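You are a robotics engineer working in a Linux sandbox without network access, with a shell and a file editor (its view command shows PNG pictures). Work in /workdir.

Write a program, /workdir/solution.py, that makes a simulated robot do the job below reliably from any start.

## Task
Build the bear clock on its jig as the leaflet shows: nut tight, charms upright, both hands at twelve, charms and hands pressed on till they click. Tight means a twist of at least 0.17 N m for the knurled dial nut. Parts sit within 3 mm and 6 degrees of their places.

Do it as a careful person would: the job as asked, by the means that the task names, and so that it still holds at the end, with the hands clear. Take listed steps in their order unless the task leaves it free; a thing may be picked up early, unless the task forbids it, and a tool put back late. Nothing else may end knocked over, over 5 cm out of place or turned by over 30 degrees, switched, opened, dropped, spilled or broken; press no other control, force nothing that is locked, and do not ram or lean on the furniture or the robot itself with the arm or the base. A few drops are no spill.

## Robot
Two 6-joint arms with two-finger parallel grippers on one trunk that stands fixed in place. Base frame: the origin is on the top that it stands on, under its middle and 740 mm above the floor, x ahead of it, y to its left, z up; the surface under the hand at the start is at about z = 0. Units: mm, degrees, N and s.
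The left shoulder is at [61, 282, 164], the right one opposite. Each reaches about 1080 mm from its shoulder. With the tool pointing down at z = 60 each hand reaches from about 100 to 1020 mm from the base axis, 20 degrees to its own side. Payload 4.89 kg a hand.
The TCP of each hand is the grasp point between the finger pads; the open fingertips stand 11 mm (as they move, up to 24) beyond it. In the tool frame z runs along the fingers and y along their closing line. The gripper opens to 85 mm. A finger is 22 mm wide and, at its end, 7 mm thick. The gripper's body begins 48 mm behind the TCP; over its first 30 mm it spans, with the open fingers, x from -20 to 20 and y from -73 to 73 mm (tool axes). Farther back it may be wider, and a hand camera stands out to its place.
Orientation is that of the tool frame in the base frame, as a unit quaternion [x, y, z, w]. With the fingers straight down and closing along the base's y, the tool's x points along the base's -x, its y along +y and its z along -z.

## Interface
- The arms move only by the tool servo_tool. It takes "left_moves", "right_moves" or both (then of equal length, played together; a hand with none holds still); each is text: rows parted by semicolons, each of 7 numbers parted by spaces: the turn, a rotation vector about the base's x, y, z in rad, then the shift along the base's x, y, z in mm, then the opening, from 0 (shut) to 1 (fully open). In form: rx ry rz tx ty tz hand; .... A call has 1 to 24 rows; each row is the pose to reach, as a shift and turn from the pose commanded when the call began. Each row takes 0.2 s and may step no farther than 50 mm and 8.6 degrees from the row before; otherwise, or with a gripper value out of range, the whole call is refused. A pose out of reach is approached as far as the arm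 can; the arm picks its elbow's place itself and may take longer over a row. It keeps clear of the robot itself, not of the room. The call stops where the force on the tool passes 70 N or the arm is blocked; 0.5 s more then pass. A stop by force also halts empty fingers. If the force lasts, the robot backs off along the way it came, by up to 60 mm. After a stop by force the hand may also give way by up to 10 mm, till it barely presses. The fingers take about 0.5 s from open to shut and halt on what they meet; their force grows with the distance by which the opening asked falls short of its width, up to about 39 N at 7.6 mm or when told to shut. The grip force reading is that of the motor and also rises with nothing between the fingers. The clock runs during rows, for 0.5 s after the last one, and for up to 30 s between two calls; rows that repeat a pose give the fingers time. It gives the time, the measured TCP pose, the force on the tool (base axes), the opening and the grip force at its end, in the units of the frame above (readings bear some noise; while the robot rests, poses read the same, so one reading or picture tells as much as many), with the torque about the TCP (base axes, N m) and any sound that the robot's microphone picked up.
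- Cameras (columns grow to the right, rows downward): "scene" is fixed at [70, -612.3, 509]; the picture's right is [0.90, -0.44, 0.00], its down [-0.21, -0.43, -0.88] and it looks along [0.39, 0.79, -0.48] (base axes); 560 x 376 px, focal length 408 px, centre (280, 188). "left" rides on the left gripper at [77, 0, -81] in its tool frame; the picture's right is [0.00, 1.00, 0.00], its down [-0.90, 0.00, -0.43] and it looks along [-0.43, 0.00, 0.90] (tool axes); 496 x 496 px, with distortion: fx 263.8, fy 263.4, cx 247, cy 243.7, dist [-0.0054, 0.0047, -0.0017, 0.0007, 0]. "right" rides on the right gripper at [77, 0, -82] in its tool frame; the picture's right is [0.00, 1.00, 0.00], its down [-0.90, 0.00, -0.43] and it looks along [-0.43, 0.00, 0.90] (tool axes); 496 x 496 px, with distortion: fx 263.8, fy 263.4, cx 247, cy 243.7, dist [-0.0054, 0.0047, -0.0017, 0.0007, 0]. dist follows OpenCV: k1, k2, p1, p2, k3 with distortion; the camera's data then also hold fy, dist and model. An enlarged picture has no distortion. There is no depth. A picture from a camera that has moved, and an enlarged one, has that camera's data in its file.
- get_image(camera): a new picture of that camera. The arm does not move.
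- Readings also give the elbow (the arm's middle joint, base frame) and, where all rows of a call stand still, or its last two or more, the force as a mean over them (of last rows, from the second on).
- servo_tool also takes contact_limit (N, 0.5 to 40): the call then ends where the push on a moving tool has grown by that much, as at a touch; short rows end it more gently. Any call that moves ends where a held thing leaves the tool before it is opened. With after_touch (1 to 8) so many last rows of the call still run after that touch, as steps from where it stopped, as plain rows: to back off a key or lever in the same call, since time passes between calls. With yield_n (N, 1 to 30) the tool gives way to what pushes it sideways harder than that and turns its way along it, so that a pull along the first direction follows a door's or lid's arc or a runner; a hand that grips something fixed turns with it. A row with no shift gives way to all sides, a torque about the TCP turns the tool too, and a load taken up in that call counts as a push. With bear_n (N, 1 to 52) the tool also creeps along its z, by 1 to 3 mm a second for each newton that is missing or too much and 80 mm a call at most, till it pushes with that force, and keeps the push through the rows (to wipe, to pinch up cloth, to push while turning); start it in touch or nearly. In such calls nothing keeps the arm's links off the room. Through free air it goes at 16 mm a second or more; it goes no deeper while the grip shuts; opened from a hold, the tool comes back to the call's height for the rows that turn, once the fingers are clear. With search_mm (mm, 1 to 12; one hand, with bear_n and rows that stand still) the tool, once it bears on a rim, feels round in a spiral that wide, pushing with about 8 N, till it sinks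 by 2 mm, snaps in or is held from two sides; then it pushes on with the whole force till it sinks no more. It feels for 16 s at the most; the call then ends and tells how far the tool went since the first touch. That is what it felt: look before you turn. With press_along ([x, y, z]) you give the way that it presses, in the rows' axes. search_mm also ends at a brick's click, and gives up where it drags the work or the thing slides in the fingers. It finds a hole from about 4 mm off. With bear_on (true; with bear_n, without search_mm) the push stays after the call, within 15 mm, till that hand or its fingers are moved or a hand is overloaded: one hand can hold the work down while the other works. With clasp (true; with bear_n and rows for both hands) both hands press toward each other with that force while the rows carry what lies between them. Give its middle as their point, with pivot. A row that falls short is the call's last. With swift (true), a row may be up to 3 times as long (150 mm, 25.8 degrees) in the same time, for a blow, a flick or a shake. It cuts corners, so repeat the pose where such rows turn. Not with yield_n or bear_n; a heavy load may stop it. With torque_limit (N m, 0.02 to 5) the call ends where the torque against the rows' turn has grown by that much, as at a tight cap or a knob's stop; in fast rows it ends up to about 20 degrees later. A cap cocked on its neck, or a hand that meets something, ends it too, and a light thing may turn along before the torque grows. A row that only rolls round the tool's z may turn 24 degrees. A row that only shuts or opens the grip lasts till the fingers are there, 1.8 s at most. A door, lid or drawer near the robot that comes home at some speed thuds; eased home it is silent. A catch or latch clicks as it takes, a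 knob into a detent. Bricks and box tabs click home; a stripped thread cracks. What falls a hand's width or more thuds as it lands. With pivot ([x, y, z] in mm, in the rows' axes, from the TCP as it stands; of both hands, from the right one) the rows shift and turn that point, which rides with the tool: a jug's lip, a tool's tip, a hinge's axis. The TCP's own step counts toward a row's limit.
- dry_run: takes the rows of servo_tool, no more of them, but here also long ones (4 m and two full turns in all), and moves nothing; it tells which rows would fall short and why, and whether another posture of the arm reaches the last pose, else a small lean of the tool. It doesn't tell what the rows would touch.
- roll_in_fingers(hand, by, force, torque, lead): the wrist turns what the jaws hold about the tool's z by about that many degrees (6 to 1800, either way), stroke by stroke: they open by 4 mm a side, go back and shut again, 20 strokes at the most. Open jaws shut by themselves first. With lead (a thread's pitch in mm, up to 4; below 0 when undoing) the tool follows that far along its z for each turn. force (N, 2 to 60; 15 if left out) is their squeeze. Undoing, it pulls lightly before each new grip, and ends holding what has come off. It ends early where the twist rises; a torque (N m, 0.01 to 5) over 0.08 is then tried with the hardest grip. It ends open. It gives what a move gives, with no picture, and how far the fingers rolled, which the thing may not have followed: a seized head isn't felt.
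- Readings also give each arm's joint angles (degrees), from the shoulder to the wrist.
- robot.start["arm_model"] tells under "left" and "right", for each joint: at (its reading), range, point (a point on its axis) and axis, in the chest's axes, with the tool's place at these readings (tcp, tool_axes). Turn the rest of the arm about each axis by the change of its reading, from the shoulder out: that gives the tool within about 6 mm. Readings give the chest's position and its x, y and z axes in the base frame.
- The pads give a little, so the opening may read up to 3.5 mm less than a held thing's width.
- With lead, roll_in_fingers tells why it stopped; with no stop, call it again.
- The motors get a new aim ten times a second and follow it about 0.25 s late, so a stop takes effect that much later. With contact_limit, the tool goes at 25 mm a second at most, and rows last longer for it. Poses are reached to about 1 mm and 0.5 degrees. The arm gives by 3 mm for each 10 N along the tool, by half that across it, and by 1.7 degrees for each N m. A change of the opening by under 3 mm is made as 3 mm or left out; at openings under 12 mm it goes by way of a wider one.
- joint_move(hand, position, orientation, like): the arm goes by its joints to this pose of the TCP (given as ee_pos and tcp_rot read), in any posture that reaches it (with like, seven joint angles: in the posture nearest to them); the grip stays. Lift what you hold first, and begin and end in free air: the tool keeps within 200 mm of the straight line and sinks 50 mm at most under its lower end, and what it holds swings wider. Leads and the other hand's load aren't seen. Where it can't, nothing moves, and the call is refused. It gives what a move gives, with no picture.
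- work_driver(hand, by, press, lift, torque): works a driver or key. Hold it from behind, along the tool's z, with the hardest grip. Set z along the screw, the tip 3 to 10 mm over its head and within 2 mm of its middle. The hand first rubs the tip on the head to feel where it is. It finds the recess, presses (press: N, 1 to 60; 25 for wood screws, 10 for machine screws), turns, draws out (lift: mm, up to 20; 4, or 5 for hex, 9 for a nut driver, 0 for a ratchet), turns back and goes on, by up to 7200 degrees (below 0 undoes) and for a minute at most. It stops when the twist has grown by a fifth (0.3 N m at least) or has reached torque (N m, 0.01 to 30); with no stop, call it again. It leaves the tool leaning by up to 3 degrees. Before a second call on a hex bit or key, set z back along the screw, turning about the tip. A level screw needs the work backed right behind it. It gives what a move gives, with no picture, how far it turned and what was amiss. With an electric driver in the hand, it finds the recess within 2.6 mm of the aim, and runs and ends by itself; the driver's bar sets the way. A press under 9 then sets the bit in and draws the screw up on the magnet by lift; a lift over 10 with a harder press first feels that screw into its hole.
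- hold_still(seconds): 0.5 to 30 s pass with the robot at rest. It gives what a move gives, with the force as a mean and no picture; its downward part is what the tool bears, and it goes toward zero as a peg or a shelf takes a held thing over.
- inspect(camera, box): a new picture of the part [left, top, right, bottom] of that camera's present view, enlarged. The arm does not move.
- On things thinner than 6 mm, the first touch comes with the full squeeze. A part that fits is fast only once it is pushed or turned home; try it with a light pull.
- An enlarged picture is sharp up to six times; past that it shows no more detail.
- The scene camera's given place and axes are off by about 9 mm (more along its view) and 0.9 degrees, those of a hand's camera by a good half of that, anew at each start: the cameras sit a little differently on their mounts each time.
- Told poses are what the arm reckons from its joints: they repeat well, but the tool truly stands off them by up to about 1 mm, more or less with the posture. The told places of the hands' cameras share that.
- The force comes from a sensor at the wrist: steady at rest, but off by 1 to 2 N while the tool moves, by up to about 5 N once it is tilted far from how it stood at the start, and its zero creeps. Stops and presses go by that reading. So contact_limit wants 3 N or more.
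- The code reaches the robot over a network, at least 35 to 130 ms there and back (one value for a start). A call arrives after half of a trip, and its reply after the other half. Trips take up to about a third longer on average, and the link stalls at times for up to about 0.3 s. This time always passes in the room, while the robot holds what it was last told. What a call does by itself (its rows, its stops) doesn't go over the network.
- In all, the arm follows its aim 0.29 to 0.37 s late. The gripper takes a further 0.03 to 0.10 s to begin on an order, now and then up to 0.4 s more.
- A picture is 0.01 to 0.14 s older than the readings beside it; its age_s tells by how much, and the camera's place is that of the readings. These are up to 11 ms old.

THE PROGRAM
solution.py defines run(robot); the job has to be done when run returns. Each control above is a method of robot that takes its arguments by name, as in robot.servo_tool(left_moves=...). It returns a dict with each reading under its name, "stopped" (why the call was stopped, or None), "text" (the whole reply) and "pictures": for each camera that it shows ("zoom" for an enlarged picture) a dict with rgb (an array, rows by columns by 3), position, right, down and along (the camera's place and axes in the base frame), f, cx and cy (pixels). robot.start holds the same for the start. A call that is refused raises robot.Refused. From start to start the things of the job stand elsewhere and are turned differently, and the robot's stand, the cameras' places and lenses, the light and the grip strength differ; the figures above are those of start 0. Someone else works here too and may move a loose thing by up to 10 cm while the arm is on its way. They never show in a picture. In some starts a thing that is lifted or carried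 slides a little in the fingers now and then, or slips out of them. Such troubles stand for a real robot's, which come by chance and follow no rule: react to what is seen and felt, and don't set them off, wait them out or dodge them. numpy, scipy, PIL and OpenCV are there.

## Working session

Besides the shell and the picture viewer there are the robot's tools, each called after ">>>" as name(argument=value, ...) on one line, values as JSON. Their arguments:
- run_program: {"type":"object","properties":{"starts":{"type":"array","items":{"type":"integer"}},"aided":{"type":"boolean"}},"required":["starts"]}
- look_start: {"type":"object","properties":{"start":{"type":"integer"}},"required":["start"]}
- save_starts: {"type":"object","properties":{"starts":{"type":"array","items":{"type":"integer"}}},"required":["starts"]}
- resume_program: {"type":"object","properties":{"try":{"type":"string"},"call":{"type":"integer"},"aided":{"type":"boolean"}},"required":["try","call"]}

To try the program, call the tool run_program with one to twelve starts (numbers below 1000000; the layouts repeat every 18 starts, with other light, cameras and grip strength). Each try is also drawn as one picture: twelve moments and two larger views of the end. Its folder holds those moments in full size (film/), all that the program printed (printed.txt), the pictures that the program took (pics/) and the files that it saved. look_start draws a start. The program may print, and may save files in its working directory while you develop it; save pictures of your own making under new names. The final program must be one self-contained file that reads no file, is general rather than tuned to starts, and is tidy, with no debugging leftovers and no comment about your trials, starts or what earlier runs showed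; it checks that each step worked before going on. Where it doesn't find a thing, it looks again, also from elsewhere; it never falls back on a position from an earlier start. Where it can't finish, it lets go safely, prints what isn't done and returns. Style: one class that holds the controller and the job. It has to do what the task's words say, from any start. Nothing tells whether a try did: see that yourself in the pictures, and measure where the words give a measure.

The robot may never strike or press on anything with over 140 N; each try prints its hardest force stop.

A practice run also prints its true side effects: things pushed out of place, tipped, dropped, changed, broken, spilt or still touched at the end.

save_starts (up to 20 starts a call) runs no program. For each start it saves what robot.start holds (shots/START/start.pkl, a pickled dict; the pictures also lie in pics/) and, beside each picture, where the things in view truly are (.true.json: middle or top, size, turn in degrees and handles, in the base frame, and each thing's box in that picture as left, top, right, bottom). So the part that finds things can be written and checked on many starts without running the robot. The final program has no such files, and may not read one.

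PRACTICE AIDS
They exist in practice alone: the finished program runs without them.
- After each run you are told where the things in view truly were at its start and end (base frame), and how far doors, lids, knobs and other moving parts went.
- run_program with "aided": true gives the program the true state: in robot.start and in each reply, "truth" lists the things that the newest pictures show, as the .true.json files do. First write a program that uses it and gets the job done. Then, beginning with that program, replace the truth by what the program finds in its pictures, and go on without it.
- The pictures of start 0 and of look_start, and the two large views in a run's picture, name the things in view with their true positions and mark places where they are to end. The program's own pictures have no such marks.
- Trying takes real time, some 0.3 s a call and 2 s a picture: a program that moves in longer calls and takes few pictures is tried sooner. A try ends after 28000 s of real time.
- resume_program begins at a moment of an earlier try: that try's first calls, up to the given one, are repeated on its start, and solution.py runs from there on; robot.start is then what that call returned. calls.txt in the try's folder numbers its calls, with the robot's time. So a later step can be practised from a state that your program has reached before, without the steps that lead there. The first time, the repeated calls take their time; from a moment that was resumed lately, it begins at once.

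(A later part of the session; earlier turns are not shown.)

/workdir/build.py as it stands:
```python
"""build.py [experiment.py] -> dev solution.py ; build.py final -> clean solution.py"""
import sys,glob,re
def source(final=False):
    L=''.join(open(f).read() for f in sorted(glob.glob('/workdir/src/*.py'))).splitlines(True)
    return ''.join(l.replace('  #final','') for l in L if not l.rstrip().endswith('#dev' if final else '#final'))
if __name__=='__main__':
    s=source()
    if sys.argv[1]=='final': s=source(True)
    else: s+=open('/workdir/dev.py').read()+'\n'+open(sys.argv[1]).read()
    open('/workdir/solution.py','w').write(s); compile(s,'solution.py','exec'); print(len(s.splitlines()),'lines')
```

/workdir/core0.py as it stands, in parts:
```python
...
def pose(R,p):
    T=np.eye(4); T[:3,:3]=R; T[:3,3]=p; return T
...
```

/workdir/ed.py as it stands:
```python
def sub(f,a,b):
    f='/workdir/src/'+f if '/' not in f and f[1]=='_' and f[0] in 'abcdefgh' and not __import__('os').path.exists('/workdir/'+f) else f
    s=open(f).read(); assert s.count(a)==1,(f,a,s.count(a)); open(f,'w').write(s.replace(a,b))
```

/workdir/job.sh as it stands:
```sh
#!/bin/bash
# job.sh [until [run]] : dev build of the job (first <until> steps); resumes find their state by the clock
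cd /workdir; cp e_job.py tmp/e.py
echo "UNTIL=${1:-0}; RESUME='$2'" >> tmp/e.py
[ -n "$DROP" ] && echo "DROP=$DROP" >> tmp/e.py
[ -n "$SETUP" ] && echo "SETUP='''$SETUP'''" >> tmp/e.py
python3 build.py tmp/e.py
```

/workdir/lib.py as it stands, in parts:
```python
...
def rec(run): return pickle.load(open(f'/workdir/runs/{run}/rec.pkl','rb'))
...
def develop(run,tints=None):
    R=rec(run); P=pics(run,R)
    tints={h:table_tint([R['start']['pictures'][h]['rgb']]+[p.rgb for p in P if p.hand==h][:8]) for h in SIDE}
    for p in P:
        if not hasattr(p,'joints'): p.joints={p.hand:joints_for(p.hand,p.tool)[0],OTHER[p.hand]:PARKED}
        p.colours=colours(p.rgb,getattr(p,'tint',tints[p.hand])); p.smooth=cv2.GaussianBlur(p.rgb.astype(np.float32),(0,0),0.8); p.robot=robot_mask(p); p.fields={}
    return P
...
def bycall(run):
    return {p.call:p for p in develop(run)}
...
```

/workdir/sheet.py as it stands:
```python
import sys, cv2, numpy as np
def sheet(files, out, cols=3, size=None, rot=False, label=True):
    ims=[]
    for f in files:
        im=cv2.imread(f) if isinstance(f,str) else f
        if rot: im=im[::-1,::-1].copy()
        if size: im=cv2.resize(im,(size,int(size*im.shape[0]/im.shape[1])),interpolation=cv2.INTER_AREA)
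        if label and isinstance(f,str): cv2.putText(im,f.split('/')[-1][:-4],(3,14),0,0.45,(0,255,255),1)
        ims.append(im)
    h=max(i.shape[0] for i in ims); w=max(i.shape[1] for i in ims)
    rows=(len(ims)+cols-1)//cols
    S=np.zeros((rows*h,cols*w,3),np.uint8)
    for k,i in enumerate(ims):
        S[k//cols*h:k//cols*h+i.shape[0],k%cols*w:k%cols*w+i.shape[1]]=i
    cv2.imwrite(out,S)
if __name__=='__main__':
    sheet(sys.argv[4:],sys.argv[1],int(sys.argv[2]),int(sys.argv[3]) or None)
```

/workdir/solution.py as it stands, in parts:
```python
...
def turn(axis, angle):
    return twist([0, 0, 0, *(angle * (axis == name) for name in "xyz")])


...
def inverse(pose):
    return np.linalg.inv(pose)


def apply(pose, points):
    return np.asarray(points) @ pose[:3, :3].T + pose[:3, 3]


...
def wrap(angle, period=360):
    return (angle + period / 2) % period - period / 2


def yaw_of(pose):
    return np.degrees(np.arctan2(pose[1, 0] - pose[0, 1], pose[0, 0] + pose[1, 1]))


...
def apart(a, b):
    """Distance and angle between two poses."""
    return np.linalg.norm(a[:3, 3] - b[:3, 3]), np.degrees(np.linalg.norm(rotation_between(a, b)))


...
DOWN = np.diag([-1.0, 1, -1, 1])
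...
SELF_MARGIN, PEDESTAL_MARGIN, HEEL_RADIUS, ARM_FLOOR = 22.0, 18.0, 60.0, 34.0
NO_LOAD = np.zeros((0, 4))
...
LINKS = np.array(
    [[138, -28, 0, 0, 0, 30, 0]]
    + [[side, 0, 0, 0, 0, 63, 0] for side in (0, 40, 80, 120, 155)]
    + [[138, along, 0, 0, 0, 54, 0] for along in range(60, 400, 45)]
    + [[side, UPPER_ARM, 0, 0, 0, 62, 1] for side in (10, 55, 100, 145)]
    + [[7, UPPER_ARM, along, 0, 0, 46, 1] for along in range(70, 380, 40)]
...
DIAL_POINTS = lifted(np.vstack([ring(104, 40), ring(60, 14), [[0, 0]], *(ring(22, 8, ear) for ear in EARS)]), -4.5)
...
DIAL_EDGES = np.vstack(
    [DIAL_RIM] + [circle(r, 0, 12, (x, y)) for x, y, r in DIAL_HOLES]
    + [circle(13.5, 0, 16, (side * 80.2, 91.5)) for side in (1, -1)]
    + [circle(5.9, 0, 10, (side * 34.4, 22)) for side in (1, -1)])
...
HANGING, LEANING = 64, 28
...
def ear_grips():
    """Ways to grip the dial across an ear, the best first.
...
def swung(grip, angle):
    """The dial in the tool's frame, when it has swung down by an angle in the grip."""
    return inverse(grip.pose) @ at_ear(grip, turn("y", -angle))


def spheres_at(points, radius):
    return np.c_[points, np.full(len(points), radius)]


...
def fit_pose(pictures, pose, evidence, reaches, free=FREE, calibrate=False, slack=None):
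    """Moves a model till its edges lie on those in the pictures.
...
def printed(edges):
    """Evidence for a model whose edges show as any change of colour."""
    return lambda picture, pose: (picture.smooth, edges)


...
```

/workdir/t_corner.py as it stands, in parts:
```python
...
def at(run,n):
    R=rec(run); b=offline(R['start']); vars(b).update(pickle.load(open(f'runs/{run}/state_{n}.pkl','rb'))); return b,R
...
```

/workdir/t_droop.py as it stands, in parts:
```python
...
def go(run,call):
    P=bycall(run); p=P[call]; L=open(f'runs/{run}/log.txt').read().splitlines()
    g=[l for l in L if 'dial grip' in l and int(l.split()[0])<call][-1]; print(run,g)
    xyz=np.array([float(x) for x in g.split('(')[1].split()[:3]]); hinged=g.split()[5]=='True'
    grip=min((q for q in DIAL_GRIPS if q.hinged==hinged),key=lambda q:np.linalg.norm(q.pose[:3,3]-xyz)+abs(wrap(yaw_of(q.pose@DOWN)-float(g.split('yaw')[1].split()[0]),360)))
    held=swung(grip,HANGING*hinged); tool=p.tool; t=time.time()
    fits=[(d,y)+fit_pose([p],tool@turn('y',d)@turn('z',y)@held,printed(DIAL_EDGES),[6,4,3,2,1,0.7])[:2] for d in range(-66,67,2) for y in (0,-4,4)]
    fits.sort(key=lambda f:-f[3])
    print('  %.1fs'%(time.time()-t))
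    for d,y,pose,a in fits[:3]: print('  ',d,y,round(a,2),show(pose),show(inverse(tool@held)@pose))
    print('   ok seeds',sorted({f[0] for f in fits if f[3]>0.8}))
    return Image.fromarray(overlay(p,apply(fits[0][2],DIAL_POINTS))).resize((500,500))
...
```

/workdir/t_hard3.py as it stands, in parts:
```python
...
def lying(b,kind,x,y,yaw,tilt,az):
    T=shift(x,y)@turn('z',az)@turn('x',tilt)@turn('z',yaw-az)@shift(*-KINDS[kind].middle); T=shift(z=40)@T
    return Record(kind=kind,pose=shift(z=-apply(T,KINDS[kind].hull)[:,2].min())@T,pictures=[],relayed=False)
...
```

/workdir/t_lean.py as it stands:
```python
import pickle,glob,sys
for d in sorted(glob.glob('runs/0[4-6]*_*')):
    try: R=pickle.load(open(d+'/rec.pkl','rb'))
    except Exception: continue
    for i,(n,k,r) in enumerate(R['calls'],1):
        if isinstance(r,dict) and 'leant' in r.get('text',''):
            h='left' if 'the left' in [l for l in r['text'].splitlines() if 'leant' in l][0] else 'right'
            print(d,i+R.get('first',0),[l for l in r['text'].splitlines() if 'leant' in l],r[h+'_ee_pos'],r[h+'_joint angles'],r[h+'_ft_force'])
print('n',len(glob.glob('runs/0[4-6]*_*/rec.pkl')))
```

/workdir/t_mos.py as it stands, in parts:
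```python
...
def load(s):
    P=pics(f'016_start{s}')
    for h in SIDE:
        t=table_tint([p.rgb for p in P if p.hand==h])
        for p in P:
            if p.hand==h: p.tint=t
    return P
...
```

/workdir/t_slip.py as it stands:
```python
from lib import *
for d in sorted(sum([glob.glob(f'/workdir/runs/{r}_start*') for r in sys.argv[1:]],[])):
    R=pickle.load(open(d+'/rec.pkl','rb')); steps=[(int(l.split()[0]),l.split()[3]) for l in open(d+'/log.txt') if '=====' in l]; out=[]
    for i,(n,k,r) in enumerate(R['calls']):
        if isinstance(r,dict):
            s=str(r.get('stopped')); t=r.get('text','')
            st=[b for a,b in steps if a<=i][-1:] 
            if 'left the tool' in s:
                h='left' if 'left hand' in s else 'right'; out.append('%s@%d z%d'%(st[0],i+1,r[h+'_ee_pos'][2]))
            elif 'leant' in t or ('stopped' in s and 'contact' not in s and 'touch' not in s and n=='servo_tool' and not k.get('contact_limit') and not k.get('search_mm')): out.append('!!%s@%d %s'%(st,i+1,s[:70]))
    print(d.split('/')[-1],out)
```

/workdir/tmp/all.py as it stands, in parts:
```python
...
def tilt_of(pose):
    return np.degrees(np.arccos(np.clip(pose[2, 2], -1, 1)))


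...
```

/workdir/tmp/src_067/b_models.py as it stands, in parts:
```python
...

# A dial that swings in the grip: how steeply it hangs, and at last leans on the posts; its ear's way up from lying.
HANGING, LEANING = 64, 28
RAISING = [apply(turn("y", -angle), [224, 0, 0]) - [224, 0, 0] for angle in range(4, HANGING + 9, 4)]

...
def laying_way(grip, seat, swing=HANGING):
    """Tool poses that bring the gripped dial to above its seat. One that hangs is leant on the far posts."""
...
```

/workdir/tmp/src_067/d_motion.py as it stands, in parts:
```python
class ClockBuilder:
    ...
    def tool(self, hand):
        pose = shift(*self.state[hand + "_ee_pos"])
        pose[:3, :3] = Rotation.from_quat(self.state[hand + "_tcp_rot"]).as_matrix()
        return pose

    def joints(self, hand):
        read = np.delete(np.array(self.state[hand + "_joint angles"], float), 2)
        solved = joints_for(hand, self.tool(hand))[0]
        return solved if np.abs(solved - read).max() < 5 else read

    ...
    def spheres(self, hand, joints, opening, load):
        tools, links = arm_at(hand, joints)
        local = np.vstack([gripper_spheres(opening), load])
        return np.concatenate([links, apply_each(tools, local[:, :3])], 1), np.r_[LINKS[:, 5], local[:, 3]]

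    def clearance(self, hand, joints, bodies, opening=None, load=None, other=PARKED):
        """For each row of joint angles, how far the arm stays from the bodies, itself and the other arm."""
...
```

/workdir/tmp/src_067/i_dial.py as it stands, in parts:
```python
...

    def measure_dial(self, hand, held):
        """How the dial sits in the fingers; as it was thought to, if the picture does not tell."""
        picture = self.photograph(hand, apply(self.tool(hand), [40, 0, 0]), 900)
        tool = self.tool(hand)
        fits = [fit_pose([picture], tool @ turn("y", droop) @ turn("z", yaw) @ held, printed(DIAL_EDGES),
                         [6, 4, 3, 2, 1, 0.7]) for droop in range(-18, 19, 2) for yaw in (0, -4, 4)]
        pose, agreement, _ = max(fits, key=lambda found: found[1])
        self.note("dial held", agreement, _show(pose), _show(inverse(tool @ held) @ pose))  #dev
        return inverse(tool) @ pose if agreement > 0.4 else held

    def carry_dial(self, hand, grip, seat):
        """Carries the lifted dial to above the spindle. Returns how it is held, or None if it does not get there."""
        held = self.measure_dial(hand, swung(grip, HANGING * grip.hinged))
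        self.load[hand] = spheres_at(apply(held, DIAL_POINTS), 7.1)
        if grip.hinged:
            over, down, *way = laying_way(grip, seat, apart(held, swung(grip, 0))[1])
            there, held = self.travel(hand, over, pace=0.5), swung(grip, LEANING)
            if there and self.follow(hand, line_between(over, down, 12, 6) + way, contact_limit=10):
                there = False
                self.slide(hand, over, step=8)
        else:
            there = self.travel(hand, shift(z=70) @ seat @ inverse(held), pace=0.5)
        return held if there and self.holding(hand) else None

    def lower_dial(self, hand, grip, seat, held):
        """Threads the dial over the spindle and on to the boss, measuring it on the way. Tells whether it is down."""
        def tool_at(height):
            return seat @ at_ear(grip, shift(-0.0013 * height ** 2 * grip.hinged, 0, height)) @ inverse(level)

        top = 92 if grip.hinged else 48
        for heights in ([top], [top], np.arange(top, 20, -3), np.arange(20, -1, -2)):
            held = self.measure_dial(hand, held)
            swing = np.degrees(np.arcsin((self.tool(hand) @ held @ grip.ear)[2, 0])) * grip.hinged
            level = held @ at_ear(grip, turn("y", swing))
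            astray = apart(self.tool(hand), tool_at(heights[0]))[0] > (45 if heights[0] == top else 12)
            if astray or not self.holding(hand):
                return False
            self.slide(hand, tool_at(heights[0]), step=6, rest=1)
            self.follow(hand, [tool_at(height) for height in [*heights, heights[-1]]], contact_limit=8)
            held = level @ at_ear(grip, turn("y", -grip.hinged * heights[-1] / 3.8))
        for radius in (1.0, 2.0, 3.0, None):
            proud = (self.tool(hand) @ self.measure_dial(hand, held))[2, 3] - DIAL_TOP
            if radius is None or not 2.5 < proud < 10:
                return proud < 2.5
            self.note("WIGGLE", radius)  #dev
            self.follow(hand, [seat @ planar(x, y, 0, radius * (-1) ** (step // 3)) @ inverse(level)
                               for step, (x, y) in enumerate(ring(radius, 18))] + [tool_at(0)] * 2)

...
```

```bash
cd /workdir && sed -i 's/in DIAL_GRIPS/in ear_grips()/' t_droop.py && ./job.sh >/dev/null; python3 t_droop.py; cp tmp/final_067.py solution.py; sed -n 43,60p src/i_dial.py
```

```text
066_start206  113  179.5 dial grip left True 0.4 (-78.8 89.8 11.2 yaw 131.2 tilt 0.0) seat turned 0
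  1.7s
   20 4 0.97 (217.5 559.7 267.5 yaw -85.3 tilt 36.8) (-12.6 8.5 53.1 yaw -1.9 tilt 27.7)
   22 0 0.97 (217.5 559.7 267.5 yaw -85.3 tilt 36.8) (-12.6 8.5 53.1 yaw -1.9 tilt 27.7)
   22 -4 0.97 (217.5 559.7 267.5 yaw -85.3 tilt 36.8) (-12.6 8.5 53.1 yaw -1.9 tilt 27.7)
   ok seeds [20, 22, 24, 26]
066_start206  138  225.9 dial grip left True 0.4 (-78.8 89.8 11.2 yaw 131.2 tilt 0.0) seat turned 0
  1.7s
   16 4 0.98 (232.3 525.1 259.6 yaw -78.2 tilt 41.7) (-7.8 5.4 42.7 yaw -1.2 tilt 22.2)
   18 0 0.98 (232.3 525.1 259.6 yaw -78.2 tilt 41.7) (-7.8 5.4 42.7 yaw -1.2 tilt 22.2)
   18 4 0.98 (232.3 525.1 259.6 yaw -78.2 tilt 41.7) (-7.8 5.4 42.7 yaw -1.2 tilt 22.2)
   ok seeds [16, 18, 20, 22]
066_start204  113  184.2 dial grip left False 0 (79.5 90.6 0.5 yaw 48.8 tilt 25.0) seat turned 0
  2.1s
   -24 0 0.97 (320.9 1046.5 101.7 yaw -79.7 tilt 23.7) (4.7 3.0 -48.8 yaw 0.3 tilt 23.8)
   -24 -4 0.97 (320.9 1046.5 101.7 yaw -79.7 tilt 23.7) (4.7 3.0 -48.8 yaw 0.3 tilt 23.8)
   -22 0 0.97 (320.9 1046.5 101.7 yaw -79.7 tilt 23.7) (4.7 3.0 -48.8 yaw 0.3 tilt 23.8)
   ok seeds [-24, -22]
050_start117   99  157.9 dial grip left False 0 (79.5 90.6 0.5 yaw 48.8 tilt 25.0) seat turned 0
  2.1s
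   -24 0 0.97 (248.3 602.1 101.9 yaw -77.9 tilt 24.1) (3.9 3.6 -49.2 yaw 0.5 tilt 24.1)
   -22 0 0.97 (248.3 602.1 101.9 yaw -77.9 tilt 24.1) (3.9 3.6 -49.2 yaw 0.5 tilt 24.1)
   -20 0 0.97 (248.3 602.1 101.9 yaw -77.9 tilt 24.1) (3.9 3.6 -49.2 yaw 0.5 tilt 24.1)
   ok seeds [-24, -22, -20]
    def dial_grips(self, seat):
        """The ways in which the dial can be taken and seated, the best first: (seat, grip, hand).

        Where nothing else is left, the seat is one a quarter or half turn off, to take the dial from anew.
        """
        def failures(choice):
            ends = [pose @ choice[1].pose for pose in (self.dial, choice[0])]
            return sum(apart(end, failed)[0] < 25 for end in ends for failed in self.failed_grips)

        bodies, round_seat = self.obstacles(("clutter", "dial")), self.obstacles(("clutter", "dial", "jig", "spindle"))
        seats = [seat @ turn("z", yaw) for yaw in (0, 90, -90, 180)]
        hands = sorted(self.calibrated, key=lambda hand: hand != self.main)
        for goal, grip, hand in sorted(product(seats, ear_grips(), hands), key=failures):
            tool = shift(z=2.5 * grip.hinged) @ self.dial @ grip.pose
            up, down = self.lifting_way(grip, tool), laying_way(grip, goal)
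            hanging = apply(swung(grip, HANGING), DIAL_POINTS)
            if (self.reachable(hand, [tool, tool @ shift(z=-STANDOFF)], grip.opening, bodies)
                    and self.reachable(hand, [tool, *up[::3]], EAR_WIDTH, bodies)
```

View /workdir/tmp/lean.png

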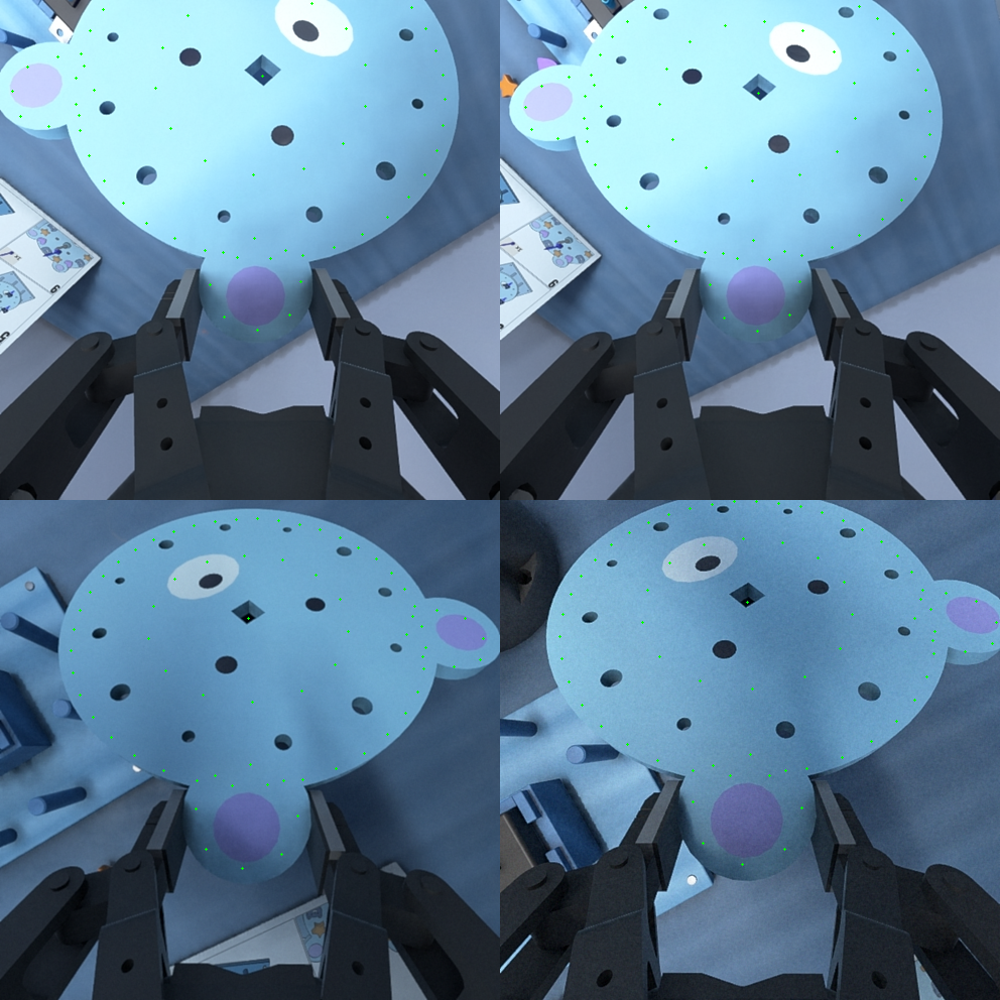

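```bash
cd /workdir && awk '$1>=112 && $1<=175' runs/066_start204/log.txt | cut -c1-150; echo; awk '$1>=99 && $1<=160' runs/050_start117/log.txt | cut -c1-150; echo; awk '$1>=125 && $1<=150' runs/040_start98/log.txt | cut -c1-170; echo;  awk '$1>=510 && $1<=525' runs/050_start109/log.txt | cut -c1-170
cat > t_droop2.py <<'E'
from t_corner import *
b,R=at('066_start206',99); b.note=lambda *a:None
p=bycall('066_start206')[125]
grip=min((q for q in ear_grips() if q.hinged),key=lambda q:np.linalg.norm(q.pose[:3,3]-[-78.8,89.8,11.2])+abs(wrap(yaw_of(q.pose@DOWN)-131.2,360)))
held=swung(grip,HANGING); true=inverse(p.tool)@fit_pose([p],p.tool@turn('y',22)@held,printed(DIAL_EDGES),[6,4,3,2,1,0.7])[0]
for c in (126,127):
    r=R['calls'][c-1][2]; b.state=dict(R['start'],**{k:v for k,v in r.items() if k!='pictures'}); j=b.joints('left')
    for name,h in (('assumed',held),('true',true)):
        P=apply(b.tool('left')@h,DIAL_POINTS); cs,rs=b.spheres('left',j[None],54,NO_LOAD); n=len(LINKS); arm=LINKS[:,6]<=1
        d=np.linalg.norm(P[:,None]-cs[0,:n][arm],axis=2)-rs[:n][arm]-7.1
        print(c,name,'dial to upper arm',d.min().round(1),'clearance',b.clearance('left',j,[],54,spheres_at(apply(h,DIAL_POINTS),7.1)).round(1))
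print(SELF_MARGIN)
E
./job.sh >/dev/null; python3 t_droop2.py; cp tmp/final_067.py solution.py; sed -n 56,67p src/d_motion.py; sed -n 100,135p src/d_motion.py
```

```text
 113  184.2 dial again 0.84 (316.5 1050.7 69.6 yaw -80.0 tilt 0.2)
 113  184.2 dial grip left False 0 (79.5 90.6 0.5 yaw 48.8 tilt 25.0) seat turned 0
 119  194.5 dial standoff 0.99 (317.0 1050.8 69.2 yaw -80.0 tilt 0.1)
 121  197.6 down [-0.06 -0.73  0.37] False
 122  199.1 shut 53.6 54.0
 125  203.7 dial held 0.26 (318.6 1047.5 108.9 yaw -79.5 tilt 17.8) (3.3 0.9 -41.6 yaw 0.6 tilt 17.9)
 128  209.3 dial held 0.97 (255.4 805.6 103.3 yaw -89.8 tilt 17.9) (2.3 0.2 -37.9 yaw 0.5 tilt 18.1)
 132  214.0 dial held 0.99 (255.0 806.8 94.4 yaw -89.6 tilt 12.8) (1.9 0.3 -25.4 yaw 0.5 tilt 12.8)
 136  218.5 dial held 0.97 (255.4 806.4 93.9 yaw -89.6 tilt 12.7) (2.2 -0.3 -25.2 yaw 0.9 tilt 12.5)
 140  224.5 dial held 0.97 (253.4 807.6 81.3 yaw -89.3 tilt 5.7) (1.2 -1.2 -11.3 yaw 0.9 tilt 5.7)
 144  230.7 dial held 0.97 (254.2 808.4 71.8 yaw -90.0 tilt 0.2) (0.4 -0.5 0.1 yaw 0.2 tilt 0.2)
 152  244.3 dial again 0.84 (254.4 808.5 72.1 yaw -90.1 tilt 0.2)
 158  253.1 ===== nut
 164  262.8 examined nut [421.95 617.71  11.83] 2 0.73 ('(425.3 620.5 0.6 yaw -0.2 tilt 0.0)', np.float64(0.6))
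 164  262.8 grip left True cost 3.84 dir 45 pitch 0.0 own 3.4
 169  268.0 standoff 0.63 (425.7 620.9 0.0 yaw -0.5 tilt 0.0) [0.45 0.38 0.  ]
 171  270.8 down [-0.32 -0.17  0.32] False
 172  272.0 shut 24.4 24.61

  99  157.9 dial again 0.94 (244.1 605.5 70.1 yaw -78.2 tilt 0.3)
  99  157.9 dial grip left False 0 (79.5 90.6 0.5 yaw 48.8 tilt 25.0) seat turned 0
 104  164.4 dial standoff 0.99 (243.4 604.9 69.1 yaw -78.2 tilt 0.3)
 106  167.4 down [0.76 0.53 0.83] False
 107  169.3 shut 53.7 54.0
 110  174.0 dial held 0.29 (245.8 603.5 109.3 yaw -78.2 tilt 17.9) (2.0 1.5 -41.8 yaw 0.2 tilt 17.9)
 113  179.5 dial held 0.98 (305.9 355.6 103.4 yaw -87.6 tilt 17.9) (1.6 -0.1 -37.4 yaw 1.0 tilt 17.8)
 117  184.2 dial held 0.99 (306.7 356.1 94.1 yaw -88.5 tilt 12.6) (2.2 0.1 -24.6 yaw 0.6 tilt 12.4)
 121  188.7 dial held 0.98 (306.7 356.8 94.8 yaw -88.3 tilt 12.7) (1.9 0.1 -25.3 yaw 0.7 tilt 12.8)
 125  195.0 dial held 0.98 (305.8 357.2 81.3 yaw -88.4 tilt 5.4) (0.8 -0.8 -11.8 yaw 0.5 tilt 5.6)
 129  201.1 dial held 0.98 (306.1 357.8 72.1 yaw -88.7 tilt 0.1) (0.5 -0.6 0.1 yaw 0.3 tilt 0.1)
 137  213.0 dial again 0.94 (306.5 358.1 72.1 yaw -88.7 tilt 0.0)
 143  223.5 ===== nut

 131  210.5 dial again 0.11 (195.2 448.6 31.2 yaw 0.7 tilt 0.3)
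 131  210.5 dial [np.float64(1.51), np.float64(1.46), 0.0] (291.1 558.9 62.8 yaw -100.6 tilt 22.3)
 131  210.5 dial grip left True 0.3 (-78.8 89.8 11.2 yaw 131.2 tilt 0.0) seat turned 0
 136  220.0 dial standoff 1.0 (290.6 558.9 62.5 yaw -100.7 tilt 22.2)
 138  223.4 down [0.25 0.83 0.04] False
 139  225.4 shut 54.0 54.0
 143  239.6 MOVE FAILED left stopped in row 6 (left hand): the force on the tool passed its limit at 75 N (the readings are from after the stop); the commanded pose is no

 510  906.0 standoff 0.73 (537.0 90.1 11.3 yaw 42.2 tilt 86.4) [ 0.17  0.29 -0.  ]
 512  909.0 down [ 0.43 -0.08  0.31] False
 513  910.4 shut 27.6 29.01
 516  913.0 held 0.72 0.78 [-0.46  0.76  0.68] [ 0.07 -3.24  1.35]
 517  918.1 set down [540.   180.31   0.  ] short 20 lean 83.24 drop 0.0
126 assumed dial to upper arm 83.9 clearance [61.9]
126 true dial to upper arm 15.5 clearance [-6.5]
127 assumed dial to upper arm 90.2 clearance [67.]
127 true dial to upper arm 10.8 clearance [-11.2]
22.0

    # ------------------------------------------------------------------------ keeping clear

    def obstacles(self, ignore=()):
        """The solids of the room, except the groups named in ignore."""
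        return [body for name, group in self.room.items() if name not in ignore for body in group]

    def spheres(self, hand, joints, opening, load):
        tools, links = arm_at(hand, joints)
        local = np.vstack([gripper_spheres(opening), load])
        return np.concatenate([links, apply_each(tools, local[:, :3])], 1), np.r_[LINKS[:, 5], local[:, 3]]

    def route(self, hand, goal, ignore=()):
        """Postures from the present one to the goal, with clear joint-space lines between them."""
        start, bodies, other = self.joints(hand), self.obstacles(ignore), self.joints(OTHER[hand])
        ends = self.clearance(hand, [start, goal], bodies, other=other)
        known = {}

        def clear(a, b):
            key = a.tobytes() + b.tobytes()
            if key not in known:
                postures = np.linspace(a, b, 2 * steps_between(hand, a, b, 36, 8) + 1)
                need = np.full(len(postures), 12.0)
                for end, gap in zip((start, goal), ends):
                    need = np.minimum(need, gap - 1 + np.abs(postures - end).max(1) / 2)
                known[key] = (self.clearance(hand, postures, bodies, other=other) >= need).all()
            return known[key]

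        def displaced(posture, offset):
            return joints_for(hand, shift(*offset) @ arm_at(hand, posture)[0][0])[0]

        def detours():
            yield []
            for height in (30, 60, 100, 160, 240):
                over_start, over_goal = displaced(start, (0, 0, height)), displaced(goal, (0, 0, height))
                yield from ([over_goal], [over_start], [over_start, over_goal])
            for attempt in range(400):
                if attempt == 100:
                    yield from (self.trail[hand][:count] for count in range(1, len(self.trail[hand]) + 1))
                shares = self.random.uniform([0, 0.2, 0.75], [0.25, 0.8, 1])[self.random.random(3) < 0.7]
                yield [displaced(start + (goal - start) * share, self.random.normal([0, 0, 50], 40 + attempt / 3))
                       for share in shares]

        for stops in detours():
            path = [start, *stops, goal]
            if (self.clearance(hand, stops, bodies, other=other) > 0).all() and all(map(clear, path, path[1:])):
                return path
        return None
```

```bash
cd /workdir && python3 - <<'E'
from ed import sub
sub('/workdir/src/i_dial.py','for droop in range(-18, 19, 2) for yaw','for droop in range(-44, 45, 2) for yaw')
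E
grep -h "===== dial" runs/066_start206/log.txt runs/066_start204/log.txt; unset SETUP; ./job.sh 2; tail -1 solution.py
```

```text
  99  152.3 ===== dial
 101  163.7 ===== dial
2282 lines
UNTIL=2; RESUME=''
```

>>> resume_program(try="066_start206", call=99)

```text
start 206: the program ran to its end; ended at 270 s after 63 calls; force stops 0; side effects: none; picture: runs/068_start206/film.png
truly, at the start (base frame, mm): clock movement middle [450.0, 169.0, 27.0], turned -87.0 degrees; bear dial middle [277.0, 615.0, 46.0], turned -83.0 degrees; knurled dial nut middle [476.0, 82.0, 5.0], turned -106.0 degrees; pegged bear middle [170.0, 197.0, 9.0], turned -14.0 degrees; pegged bear middle [113.0, 176.0, 9.0], turned 142.0 degrees; pegged bear middle [97.0, 103.0, 9.0], turned 42.0 degrees; pegged bear middle [153.0, -24.0, 9.0], turned -13.0 degrees; pegged heart middle [302.0, 237.0, 8.0], turned 37.0 degrees; pegged heart middle [435.0, 329.0, 9.0], turned 2.0 degrees; pegged heart middle [421.0, 78.0, 9.0], turned -19.0 degrees; pegged star middle [540.0, 139.0, 9.0], turned 94.0 degrees; pegged star middle [537.0, 33.0, 9.0], turned 122.0 degrees; pegged star middle [500.0, 312.0, 9.0], turned -151.0 degrees; pegged star middle [359.0, 217.0, 9.0], turned 47.0 degrees; hour hand middle [451.0, 23.0, 5.0], turned -79.0 degrees; minute hand middle [392.0, -71.0, 6.0], turned -66.0 degrees
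truly, at the end (base frame, mm): clock movement middle [316.0, 359.0, 73.0], turned -90.0 degrees; bear dial middle [309.0, 359.0, 67.0], turned -90.0 degrees; knurled dial nut middle [476.0, 82.0, 5.0], turned -106.0 degrees; pegged bear middle [170.0, 197.0, 9.0], turned -14.0 degrees; pegged bear middle [113.0, 176.0, 9.0], turned 142.0 degrees; pegged bear middle [97.0, 103.0, 9.0], turned 42.0 degrees; pegged bear middle [153.0, -24.0, 9.0], turned -13.0 degrees; pegged heart middle [302.0, 237.0, 8.0], turned 37.0 degrees; pegged heart middle [435.0, 329.0, 9.0], turned 2.0 degrees; pegged heart middle [86.0, -42.0, 9.0], turned -85.0 degrees; pegged heart middle [421.0, 78.0, 9.0], turned -19.0 degrees; pegged star middle [540.0, 139.0, 9.0], turned 94.0 degrees; pegged star middle [537.0, 33.0, 9.0], turned 122.0 degrees; pegged star middle [500.0, 312.0, 9.0], turned -151.0 degrees; pegged star middle [359.0, 217.0, 9.0], turned 47.0 degrees; hour hand middle [451.0, 23.0, 5.0], turned -79.0 degrees
from /workdir/runs/066_start206 ['99', '152.3', '=====', 'dial']
The clock is built.
done 2 clock 270.0
cpu 15 s
```

```bash
cd /workdir && cut -c1-150 runs/068_start206/log.txt; sed -i "s#runs/0\[4-6\]\*_\*')#runs/'+sys.argv[1]+'_*')#" t_lean.py; python3 t_lean.py 068
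```

```text
  99  152.6 ===== dial
 107  170.9 spindle 0.57 (0.2 0.5 0.7 yaw -0.6 tilt 0.0)
 113  179.5 dial again 0.87 (275.1 613.4 51.9 yaw -83.5 tilt 19.9)
 113  179.5 dial grip left True 0.4 (-78.8 89.8 11.2 yaw 131.2 tilt 0.0) seat turned 0
 118  184.8 dial standoff 0.99 (275.6 613.5 51.8 yaw -83.5 tilt 19.9)
 120  188.5 down [0.66 0.32 0.27] False
 121  190.6 shut 54.1 54.0
 125  198.3 dial held 0.96 (218.2 561.2 265.8 yaw -85.7 tilt 37.7) (-11.2 8.2 51.7 yaw -1.6 tilt 26.8)
 129  211.5 dial held 0.93 (283.7 344.2 112.5 yaw -92.9 tilt 27.7) (-1.7 -2.3 -1.0 yaw -1.8 tilt 0.3)
 133  217.6 dial held 0.92 (302.9 356.4 114.5 yaw -90.6 tilt 24.5) (-0.2 -0.5 0.1 yaw -0.1 tilt 0.2)
 137  223.0 dial held 0.92 (303.1 357.0 115.2 yaw -90.9 tilt 24.8) (0.0 0.2 -1.3 yaw -0.0 tilt 0.7)
 142  233.9 dial held 0.98 (303.8 359.4 82.2 yaw -91.3 tilt 6.0) (-1.0 -0.8 0.8 yaw -0.6 tilt 0.3)
 146  241.5 dial held 0.95 (305.5 357.9 72.0 yaw -90.4 tilt 0.3) (-0.4 -0.5 1.5 yaw -0.3 tilt 0.6)
 154  254.4 dial again 0.74 (305.0 358.0 72.2 yaw -90.4 tilt 0.3)
n 134
```

>>> resume_program(try="066_start204", call=101)

```text
start 204: the program ran to its end; ended at 268 s after 60 calls; force stops 0; side effects: none; picture: runs/069_start204/film.png
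truly, at the start (base frame, mm): clock movement middle [449.0, 711.0, 27.0], turned -132.0 degrees; bear dial middle [320.0, 1053.0, 65.0], turned -80.0 degrees; knurled dial nut middle [425.0, 622.0, 5.0], turned -57.0 degrees; pegged bear middle [156.0, 676.0, 9.0], turned 30.0 degrees; pegged bear middle [89.0, 581.0, 9.0], turned -19.0 degrees; pegged bear middle [141.0, 509.0, 10.0], turned -149.0 degrees; pegged bear middle [193.0, 404.0, 9.0], turned -73.0 degrees; pegged heart middle [534.0, 485.0, 9.0], turned -2.0 degrees; pegged heart middle [414.0, 525.0, 9.0], turned 158.0 degrees; pegged heart middle [481.0, 439.0, 9.0], turned 150.0 degrees; pegged heart middle [281.0, 337.0, 9.0], turned -79.0 degrees; pegged star middle [432.0, 834.0, 9.0], turned -108.0 degrees; pegged star middle [429.0, 341.0, 9.0], turned -53.0 degrees; pegged star middle [354.0, 561.0, 9.0], turned -65.0 degrees; pegged star middle [368.0, 656.0, 9.0], turned 94.0 degrees; hour hand middle [507.0, 527.0, 5.0], turned -77.0 degrees
truly, at the end (base frame, mm): clock movement middle [266.0, 810.0, 73.0], turned -90.0 degrees; bear dial middle [258.0, 810.0, 67.0], turned -90.0 degrees; knurled dial nut middle [425.0, 622.0, 5.0], turned -57.0 degrees; pegged bear middle [156.0, 676.0, 9.0], turned 30.0 degrees; pegged bear middle [89.0, 581.0, 9.0], turned -19.0 degrees; pegged bear middle [141.0, 509.0, 10.0], turned -149.0 degrees; pegged bear middle [193.0, 404.0, 9.0], turned -73.0 degrees; pegged heart middle [534.0, 485.0, 9.0], turned -2.0 degrees; pegged heart middle [414.0, 525.0, 9.0], turned 158.0 degrees; pegged heart middle [481.0, 439.0, 9.0], turned 150.0 degrees; pegged heart middle [281.0, 337.0, 9.0], turned -79.0 degrees; pegged star middle [432.0, 834.0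, 9.0], turned -108.0 degrees; pegged star middle [429.0, 341.0, 9.0], turned -53.0 degrees; pegged star middle [354.0, 561.0, 9.0], turned -65.0 degrees; pegged star middle [368.0, 656.0, 9.0], turned 94.0 degrees; hour hand middle [507.0, 527.0, 5.0], turned -77.0 degrees
from /workdir/runs/066_start204 ['101', '163.7', '=====', 'dial']
The clock is built.
done 2 clock 268.2
cpu 13 s
```

```bash
cd /workdir && cut -c1-150 runs/069_start204/log.txt; python3 t_lean.py 069; python3 t_slip.py 068 069; ./job.sh; tail -1 solution.py
```

```text
 101  163.8 ===== dial
 107  173.8 spindle 0.62 (0.3 -0.1 -0.3 yaw -0.2 tilt 0.0)
 113  183.3 dial again 0.82 (316.5 1051.0 69.8 yaw -80.0 tilt 0.2)
 113  183.3 dial grip left False 0 (79.5 90.6 0.5 yaw 48.8 tilt 25.0) seat turned 0
 119  192.7 dial standoff 0.99 (316.8 1050.8 69.3 yaw -80.0 tilt 0.1)
 121  195.9 down [ 0.77  0.93 -0.01] False
 122  197.8 shut 53.6 54.0
 125  202.3 dial held 0.98 (315.4 1050.3 133.1 yaw -79.9 tilt 8.3) (0.8 -1.8 -16.9 yaw 0.3 tilt 7.9)
 128  208.7 dial held 0.99 (255.7 808.1 141.8 yaw -90.2 tilt 0.1) (-0.0 0.2 -0.5 yaw -0.0 tilt 0.4)
 132  214.0 dial held 0.99 (255.7 808.8 119.7 yaw -90.7 tilt 0.3) (-0.1 0.2 -0.3 yaw 0.0 tilt 0.0)
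 136  218.8 dial held 0.98 (254.7 808.0 119.7 yaw -90.2 tilt 0.3) (0.0 -0.0 0.1 yaw -0.0 tilt 0.1)
 140  225.5 dial held 0.99 (255.7 809.4 91.5 yaw -90.7 tilt 0.3) (-0.0 0.1 -0.4 yaw -0.0 tilt 0.1)
 144  232.4 dial held 0.99 (255.2 808.7 71.8 yaw -90.5 tilt 0.2) (0.0 -0.2 -0.1 yaw -0.0 tilt 0.1)
 152  245.7 dial again 0.85 (254.7 809.2 72.0 yaw -90.6 tilt 0.1)
n 135
068_start206 []
069_start204 []
2282 lines
UNTIL=0; RESUME=''
```

```bash
cd /workdir && cat > t_droop3.py <<'E'
from lib import *
for run in ('066_start204','050_start117','043_start117','037_start74','040_start89','066_start200','066_start215'):
    R=rec(run); L=[l for l in open(f'runs/{run}/log.txt') if 'dial held' in l]; P={p['call']:p for p in R['pics']}
    print(run,[(round(tilt_of(P[int(l.split()[0])]['tool']@DOWN)),float(l.split()[4]),float(l.split(')')[0].split()[-1])) for l in L])
E
python3 t_droop3.py; sed -n 118,126p runs/066_start204/calls.txt; awk '$1>=101 && $1<=113' runs/066_start204/log.txt | cut -c1-150
```

```text
066_start204 [(25, 0.26, 17.8), (25, 0.97, 17.9), (43, 0.99, 12.8), (56, 0.97, 12.7), (68, 0.97, 5.7), (74, 0.97, 0.2)]
050_start117 [(25, 0.29, 17.9), (25, 0.98, 17.9), (43, 0.99, 12.6), (55, 0.98, 12.7), (68, 0.98, 5.4), (74, 0.98, 0.1)]
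043_start117 [(25, 0.28, 18.0), (24, 0.97, 18.2), (43, 0.99, 12.6), (56, 0.98, 12.6), (68, 0.98, 5.4), (74, 0.98, 2.0), (74, 0.96, 1.6), (74, 0.98, 0.1)]
037_start74 [(25, 0.97, 13.3), (38, 0.99, 0.3), (38, 0.98, 0.0), (38, 0.98, 0.1), (39, 1.0, 0.2), (39, 1.0, 0.1)]
040_start89 [(25, 0.98, 12.3), (37, 0.99, 1.9), (40, 0.99, 0.0), (40, 0.98, 0.2), (40, 0.99, 0.7), (41, 1.0, 0.2)]
066_start200 [(25, 0.97, 9.1), (34, 0.98, 0.7), (35, 0.98, 0.2), (35, 0.98, 0.2), (35, 0.99, 0.2), (35, 0.98, 0.1)]
066_start215 [(25, 0.98, 8.5), (34, 0.98, 0.5), (34, 0.99, 0.1), (34, 0.98, 0.2), (34, 0.98, 0.4), (34, 0.99, 0.1)]
118 194.5 s hold_still
119 194.5 s inspect
120 195.5 s servo_tool
121 197.6 s servo_tool
122 199.1 s servo_tool
123 202.7 s servo_tool
124 203.7 s hold_still
125 203.8 s inspect
126 208.2 s servo_tool
 101  163.7 seated movement 0.66 (0.1 0.2 -1.2 yaw -0.5 tilt 0.0)
 101  163.7 ===== dial
 107  173.8 spindle 0.62 (0.3 -0.0 -0.5 yaw -0.2 tilt 0.0)
 113  184.2 dial again 0.84 (316.5 1050.7 69.6 yaw -80.0 tilt 0.2)
 113  184.2 dial grip left False 0 (79.5 90.6 0.5 yaw 48.8 tilt 25.0) seat turned 0
```

```bash
cd /workdir && python3 - <<'E'
from ed import sub
f='/workdir/src/i_dial.py'
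sub(f,'''    def measure_dial(self, hand, held):
        """How the dial sits in the fingers; as it was thought to, if the picture does not tell."""
''','''    def measure_dial(self, hand, grip, held):
        """How the dial sits in the fingers; as it was thought to, if the picture does not tell.

        A deep grip in which it has sagged far counts as a hinge from then on.
        """
''')
sub(f,'''        return inverse(tool) @ pose if agreement > 0.4 else held
''','''        if agreement > 0.4:
            held = inverse(tool) @ pose
        if apart(held, swung(grip, 0))[1] > SAGGING:
            grip.hinged = True
        return held
''')
sub(f,'self.measure_dial(hand, swung(grip, HANGING * grip.hinged))','self.measure_dial(hand, grip, swung(grip, HANGING * grip.hinged))')
sub(f,'laying_way(grip, seat, apart(held, swung(grip, 0))[1])','laying_way(grip, seat, max(apart(held, swung(grip, 0))[1], LEANING + 6))')
sub(f,'            held = self.measure_dial(hand, held)\n','            held = self.measure_dial(hand, grip, held)\n')
sub(f,'self.measure_dial(hand, held))[2, 3]','self.measure_dial(hand, grip, held))[2, 3]')
sub('/workdir/src/b_models.py','''# A dial that swings in the grip: how steeply it hangs, and at last leans on the posts; its ear's way up from lying.
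HANGING, LEANING = 64, 28
''','''# The most that the dial sags in a deep grip that holds it.
SAGGING = 19

# A dial that swings in the grip: how steeply it hangs, and at last leans on the posts; its ear's way up from lying.
HANGING, LEANING = 64, 28
''')
E
grep -n "measure_dial" src/*.py
export SETUP='del b.hints["dial"]
G=[]
for q in ear_grips(): G.append((np.linalg.norm(q.pose[:3,3]-[79.5,90.6,0.5])+abs(wrap(yaw_of(q.pose@DOWN)-48.8,360)),len(G),q))
grip=min(G)[2]; b.room["dial"]=[]; b.opening["left"]=0; b.active="left"; way=[]
for z in np.linspace(81,0,15): way.append(shift(z=-z)@b.tool("left"))
b.tag="dial"; b.seat_dial("left",grip,planar(*apply(b.jig,[0.3,0,0])[:2],DIAL_TOP,yaw_of(b.jig)-0.2),way); print("hinged",grip.hinged)'; ./job.sh 2 066_start204; unset SETUP; python3 -c "import ast;ast.parse(open('solution.py').read())"
```

```text
src/i_dial.py:83:    def measure_dial(self, hand, grip, held):
src/i_dial.py:102:        held = self.measure_dial(hand, grip, swung(grip, HANGING * grip.hinged))
src/i_dial.py:121:            held = self.measure_dial(hand, grip, held)
src/i_dial.py:131:            proud = (self.tool(hand) @ self.measure_dial(hand, grip, held))[2, 3] - DIAL_TOP
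2298 lines
```

>>> resume_program(try="066_start204", call=124)

```text
start 204: the program ran to its end; ended at 343 s after 71 calls; force stops 0; side effects: none; picture: runs/070_start204/film.png
truly, at the start (base frame, mm): clock movement middle [449.0, 711.0, 27.0], turned -132.0 degrees; bear dial middle [320.0, 1053.0, 65.0], turned -80.0 degrees; knurled dial nut middle [425.0, 622.0, 5.0], turned -57.0 degrees; pegged bear middle [156.0, 676.0, 9.0], turned 30.0 degrees; pegged bear middle [89.0, 581.0, 9.0], turned -19.0 degrees; pegged bear middle [141.0, 509.0, 10.0], turned -149.0 degrees; pegged bear middle [193.0, 404.0, 9.0], turned -73.0 degrees; pegged heart middle [534.0, 485.0, 9.0], turned -2.0 degrees; pegged heart middle [414.0, 525.0, 9.0], turned 158.0 degrees; pegged heart middle [481.0, 439.0, 9.0], turned 150.0 degrees; pegged heart middle [281.0, 337.0, 9.0], turned -79.0 degrees; pegged star middle [432.0, 834.0, 9.0], turned -108.0 degrees; pegged star middle [429.0, 341.0, 9.0], turned -53.0 degrees; pegged star middle [354.0, 561.0, 9.0], turned -65.0 degrees; pegged star middle [368.0, 656.0, 9.0], turned 94.0 degrees; hour hand middle [507.0, 527.0, 5.0], turned -77.0 degrees
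truly, at the end (base frame, mm): clock movement middle [267.0, 809.0, 73.0], turned -90.0 degrees; bear dial middle [259.0, 809.0, 67.0], turned -90.0 degrees; knurled dial nut middle [425.0, 622.0, 5.0], turned -57.0 degrees; pegged bear middle [156.0, 676.0, 9.0], turned 30.0 degrees; pegged bear middle [89.0, 581.0, 9.0], turned -19.0 degrees; pegged bear middle [141.0, 509.0, 10.0], turned -149.0 degrees; pegged bear middle [193.0, 404.0, 9.0], turned -73.0 degrees; pegged heart middle [534.0, 485.0, 9.0], turned -2.0 degrees; pegged heart middle [414.0, 525.0, 9.0], turned 158.0 degrees; pegged heart middle [481.0, 439.0, 9.0], turned 150.0 degrees; pegged heart middle [281.0, 337.0, 9.0], turned -79.0 degrees; pegged star middle [432.0, 834.0, 9.0], turned -108.0 degrees; pegged star middle [429.0, 341.0, 9.0], turned -53.0 degrees; pegged star middle [354.0, 561.0, 9.0], turned -65.0 degrees; pegged star middle [368.0, 656.0, 9.0], turned 94.0 degrees; hour hand middle [507.0, 527.0, 5.0], turned -77.0 degrees
mid-step from /workdir/runs/066_start204 ['101', '163.7', '=====', 'dial']
hinged True
The clock is built.
done 2 clock 343.4
cpu 16 s
```

```bash
cd /workdir && cut -c1-170 runs/070_start204/log.txt; python3 t_lean.py 070; python3 - <<'E'
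import pickle
R=pickle.load(open('/workdir/runs/070_start204/rec.pkl','rb'))
for i,(n,k,r) in enumerate(R['calls'][:26],1):
    if n=='servo_tool' and isinstance(r,dict): print(i,len(k['left_moves'].split(';')),k.get('contact_limit'),r['left_ee_pos'],r['left_ft_force'],r['left_gripper_width'],str(r['stopped'])[:75],r.get('heard'))
E
```

```text
   2  204.8 dial held 0.98 (320.7 1046.5 101.8 yaw -79.7 tilt 23.6) (4.6 3.1 -49.2 yaw 0.3 tilt 23.9)
   6  220.8 DIAL PUT BACK
   9  227.7 ===== dial
  15  235.6 spindle 0.61 (0.6 1.2 0.3 yaw 0.1 tilt 0.0)
  21  244.7 dial again 0.08 (322.3 1049.1 61.7 yaw -79.6 tilt 3.5)
  21  244.7 dial [np.float64(1.38), np.float64(1.48), np.float64(1.65)] (318.2 1043.0 9.7 yaw -77.8 tilt 0.2)
  21  244.7 dial grip left True 0 (-78.8 89.8 11.2 yaw 131.2 tilt 0.0) seat turned 0
  26  252.8 dial standoff 0.99 (318.1 1043.5 9.4 yaw -77.9 tilt 0.1)
  28  256.1 down [-0.11 -0.01 -0.36] False
  29  257.4 shut 54.0 54.0
  33  264.8 dial held 0.94 (260.0 975.5 218.0 yaw -81.7 tilt 66.8) (-3.9 -4.5 -5.0 yaw -3.3 tilt 2.7)
  37  280.3 dial held 0.98 (233.2 796.3 111.7 yaw -93.7 tilt 27.7) (-4.1 -5.4 -0.3 yaw -3.7 tilt 0.5)
  41  286.1 dial held 0.98 (255.5 806.8 114.3 yaw -89.7 tilt 24.8) (0.1 -0.0 -1.3 yaw -0.1 tilt 0.7)
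  45  291.0 dial held 0.99 (255.1 807.2 114.3 yaw -90.4 tilt 24.8) (-0.3 -0.1 -1.3 yaw -0.1 tilt 0.7)
  50  301.0 dial held 0.99 (255.2 808.5 82.6 yaw -90.8 tilt 6.0) (-0.5 -1.0 0.1 yaw -0.5 tilt 0.8)
  54  308.1 dial held 0.99 (256.1 808.3 71.8 yaw -90.1 tilt 0.2) (-0.4 -0.7 -0.5 yaw -0.2 tilt 0.4)
  62  320.3 dial again 0.85 (256.1 808.3 72.1 yaw -90.1 tilt 0.1)
n 135
3 18 None [349.0, 724.9, 237.6] [-0.2, -0.5, -0.9] 53.6 None None
4 21 10 [307.5, 762.7, 202.4] [-0.5, -0.6, -2.1] 53.6 stopped in row 8 (left hand): the force on the tool changed by as much as w None
5 9 None [349.7, 724.6, 238.7] [-0.6, -0.5, -1.1] 53.6 None None
6 18 None [421.1, 987.8, 152.0] [1.6, -3.1, 1.0] 53.6 None None
7 15 10 [419.7, 987.3, 69.4] [1.5, -2.9, -0.7] 53.6 None None
8 2 None [419.6, 987.5, 69.5] [0.5, -1.9, -0.5] 70.0 None None
9 5 None [438.2, 976.7, 114.2] [0.7, -1.5, -0.3] 70.0 None None
10 8 None [373.0, 711.4, 123.2] [-0.4, -3.1, -0.5] 70.0 None None
13 12 None [399.7, 862.3, 122.9] [3.6, -1.4, -1.6] 70.0 None None
16 13 None [307.5, 1011.0, 384.0] [-0.1, -0.6, -0.2] 70.0 None None
19 14 None [107.5, 1125.0, 295.3] [0.3, 0.9, 1.0] 70.0 None None
22 2 None [107.8, 1125.0, 295.2] [0.6, 0.6, 1.1] 70.0 None None
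23 17 None [389.6, 1138.3, 61.4] [-0.1, 0.0, -0.3] 70.0 None None
```

```bash
cd /workdir && python3 - <<'E'
from lib import *
from PIL import Image
P=develop('070_start204'); print([p.call for p in P])
sel=[p for p in P if p.call in (2,18,21,26)]
W=Image.new('RGB',(400*len(sel),400))
for i,p in enumerate(sel): W.paste(Image.fromarray(p.rgb).resize((400,400)),(400*i,0))
W.save('tmp/lean.png')
E
```

```text
[2, 12, 15, 18, 21, 26, 33, 37, 41, 45, 50, 54, 59, 62, 65, 68]
```

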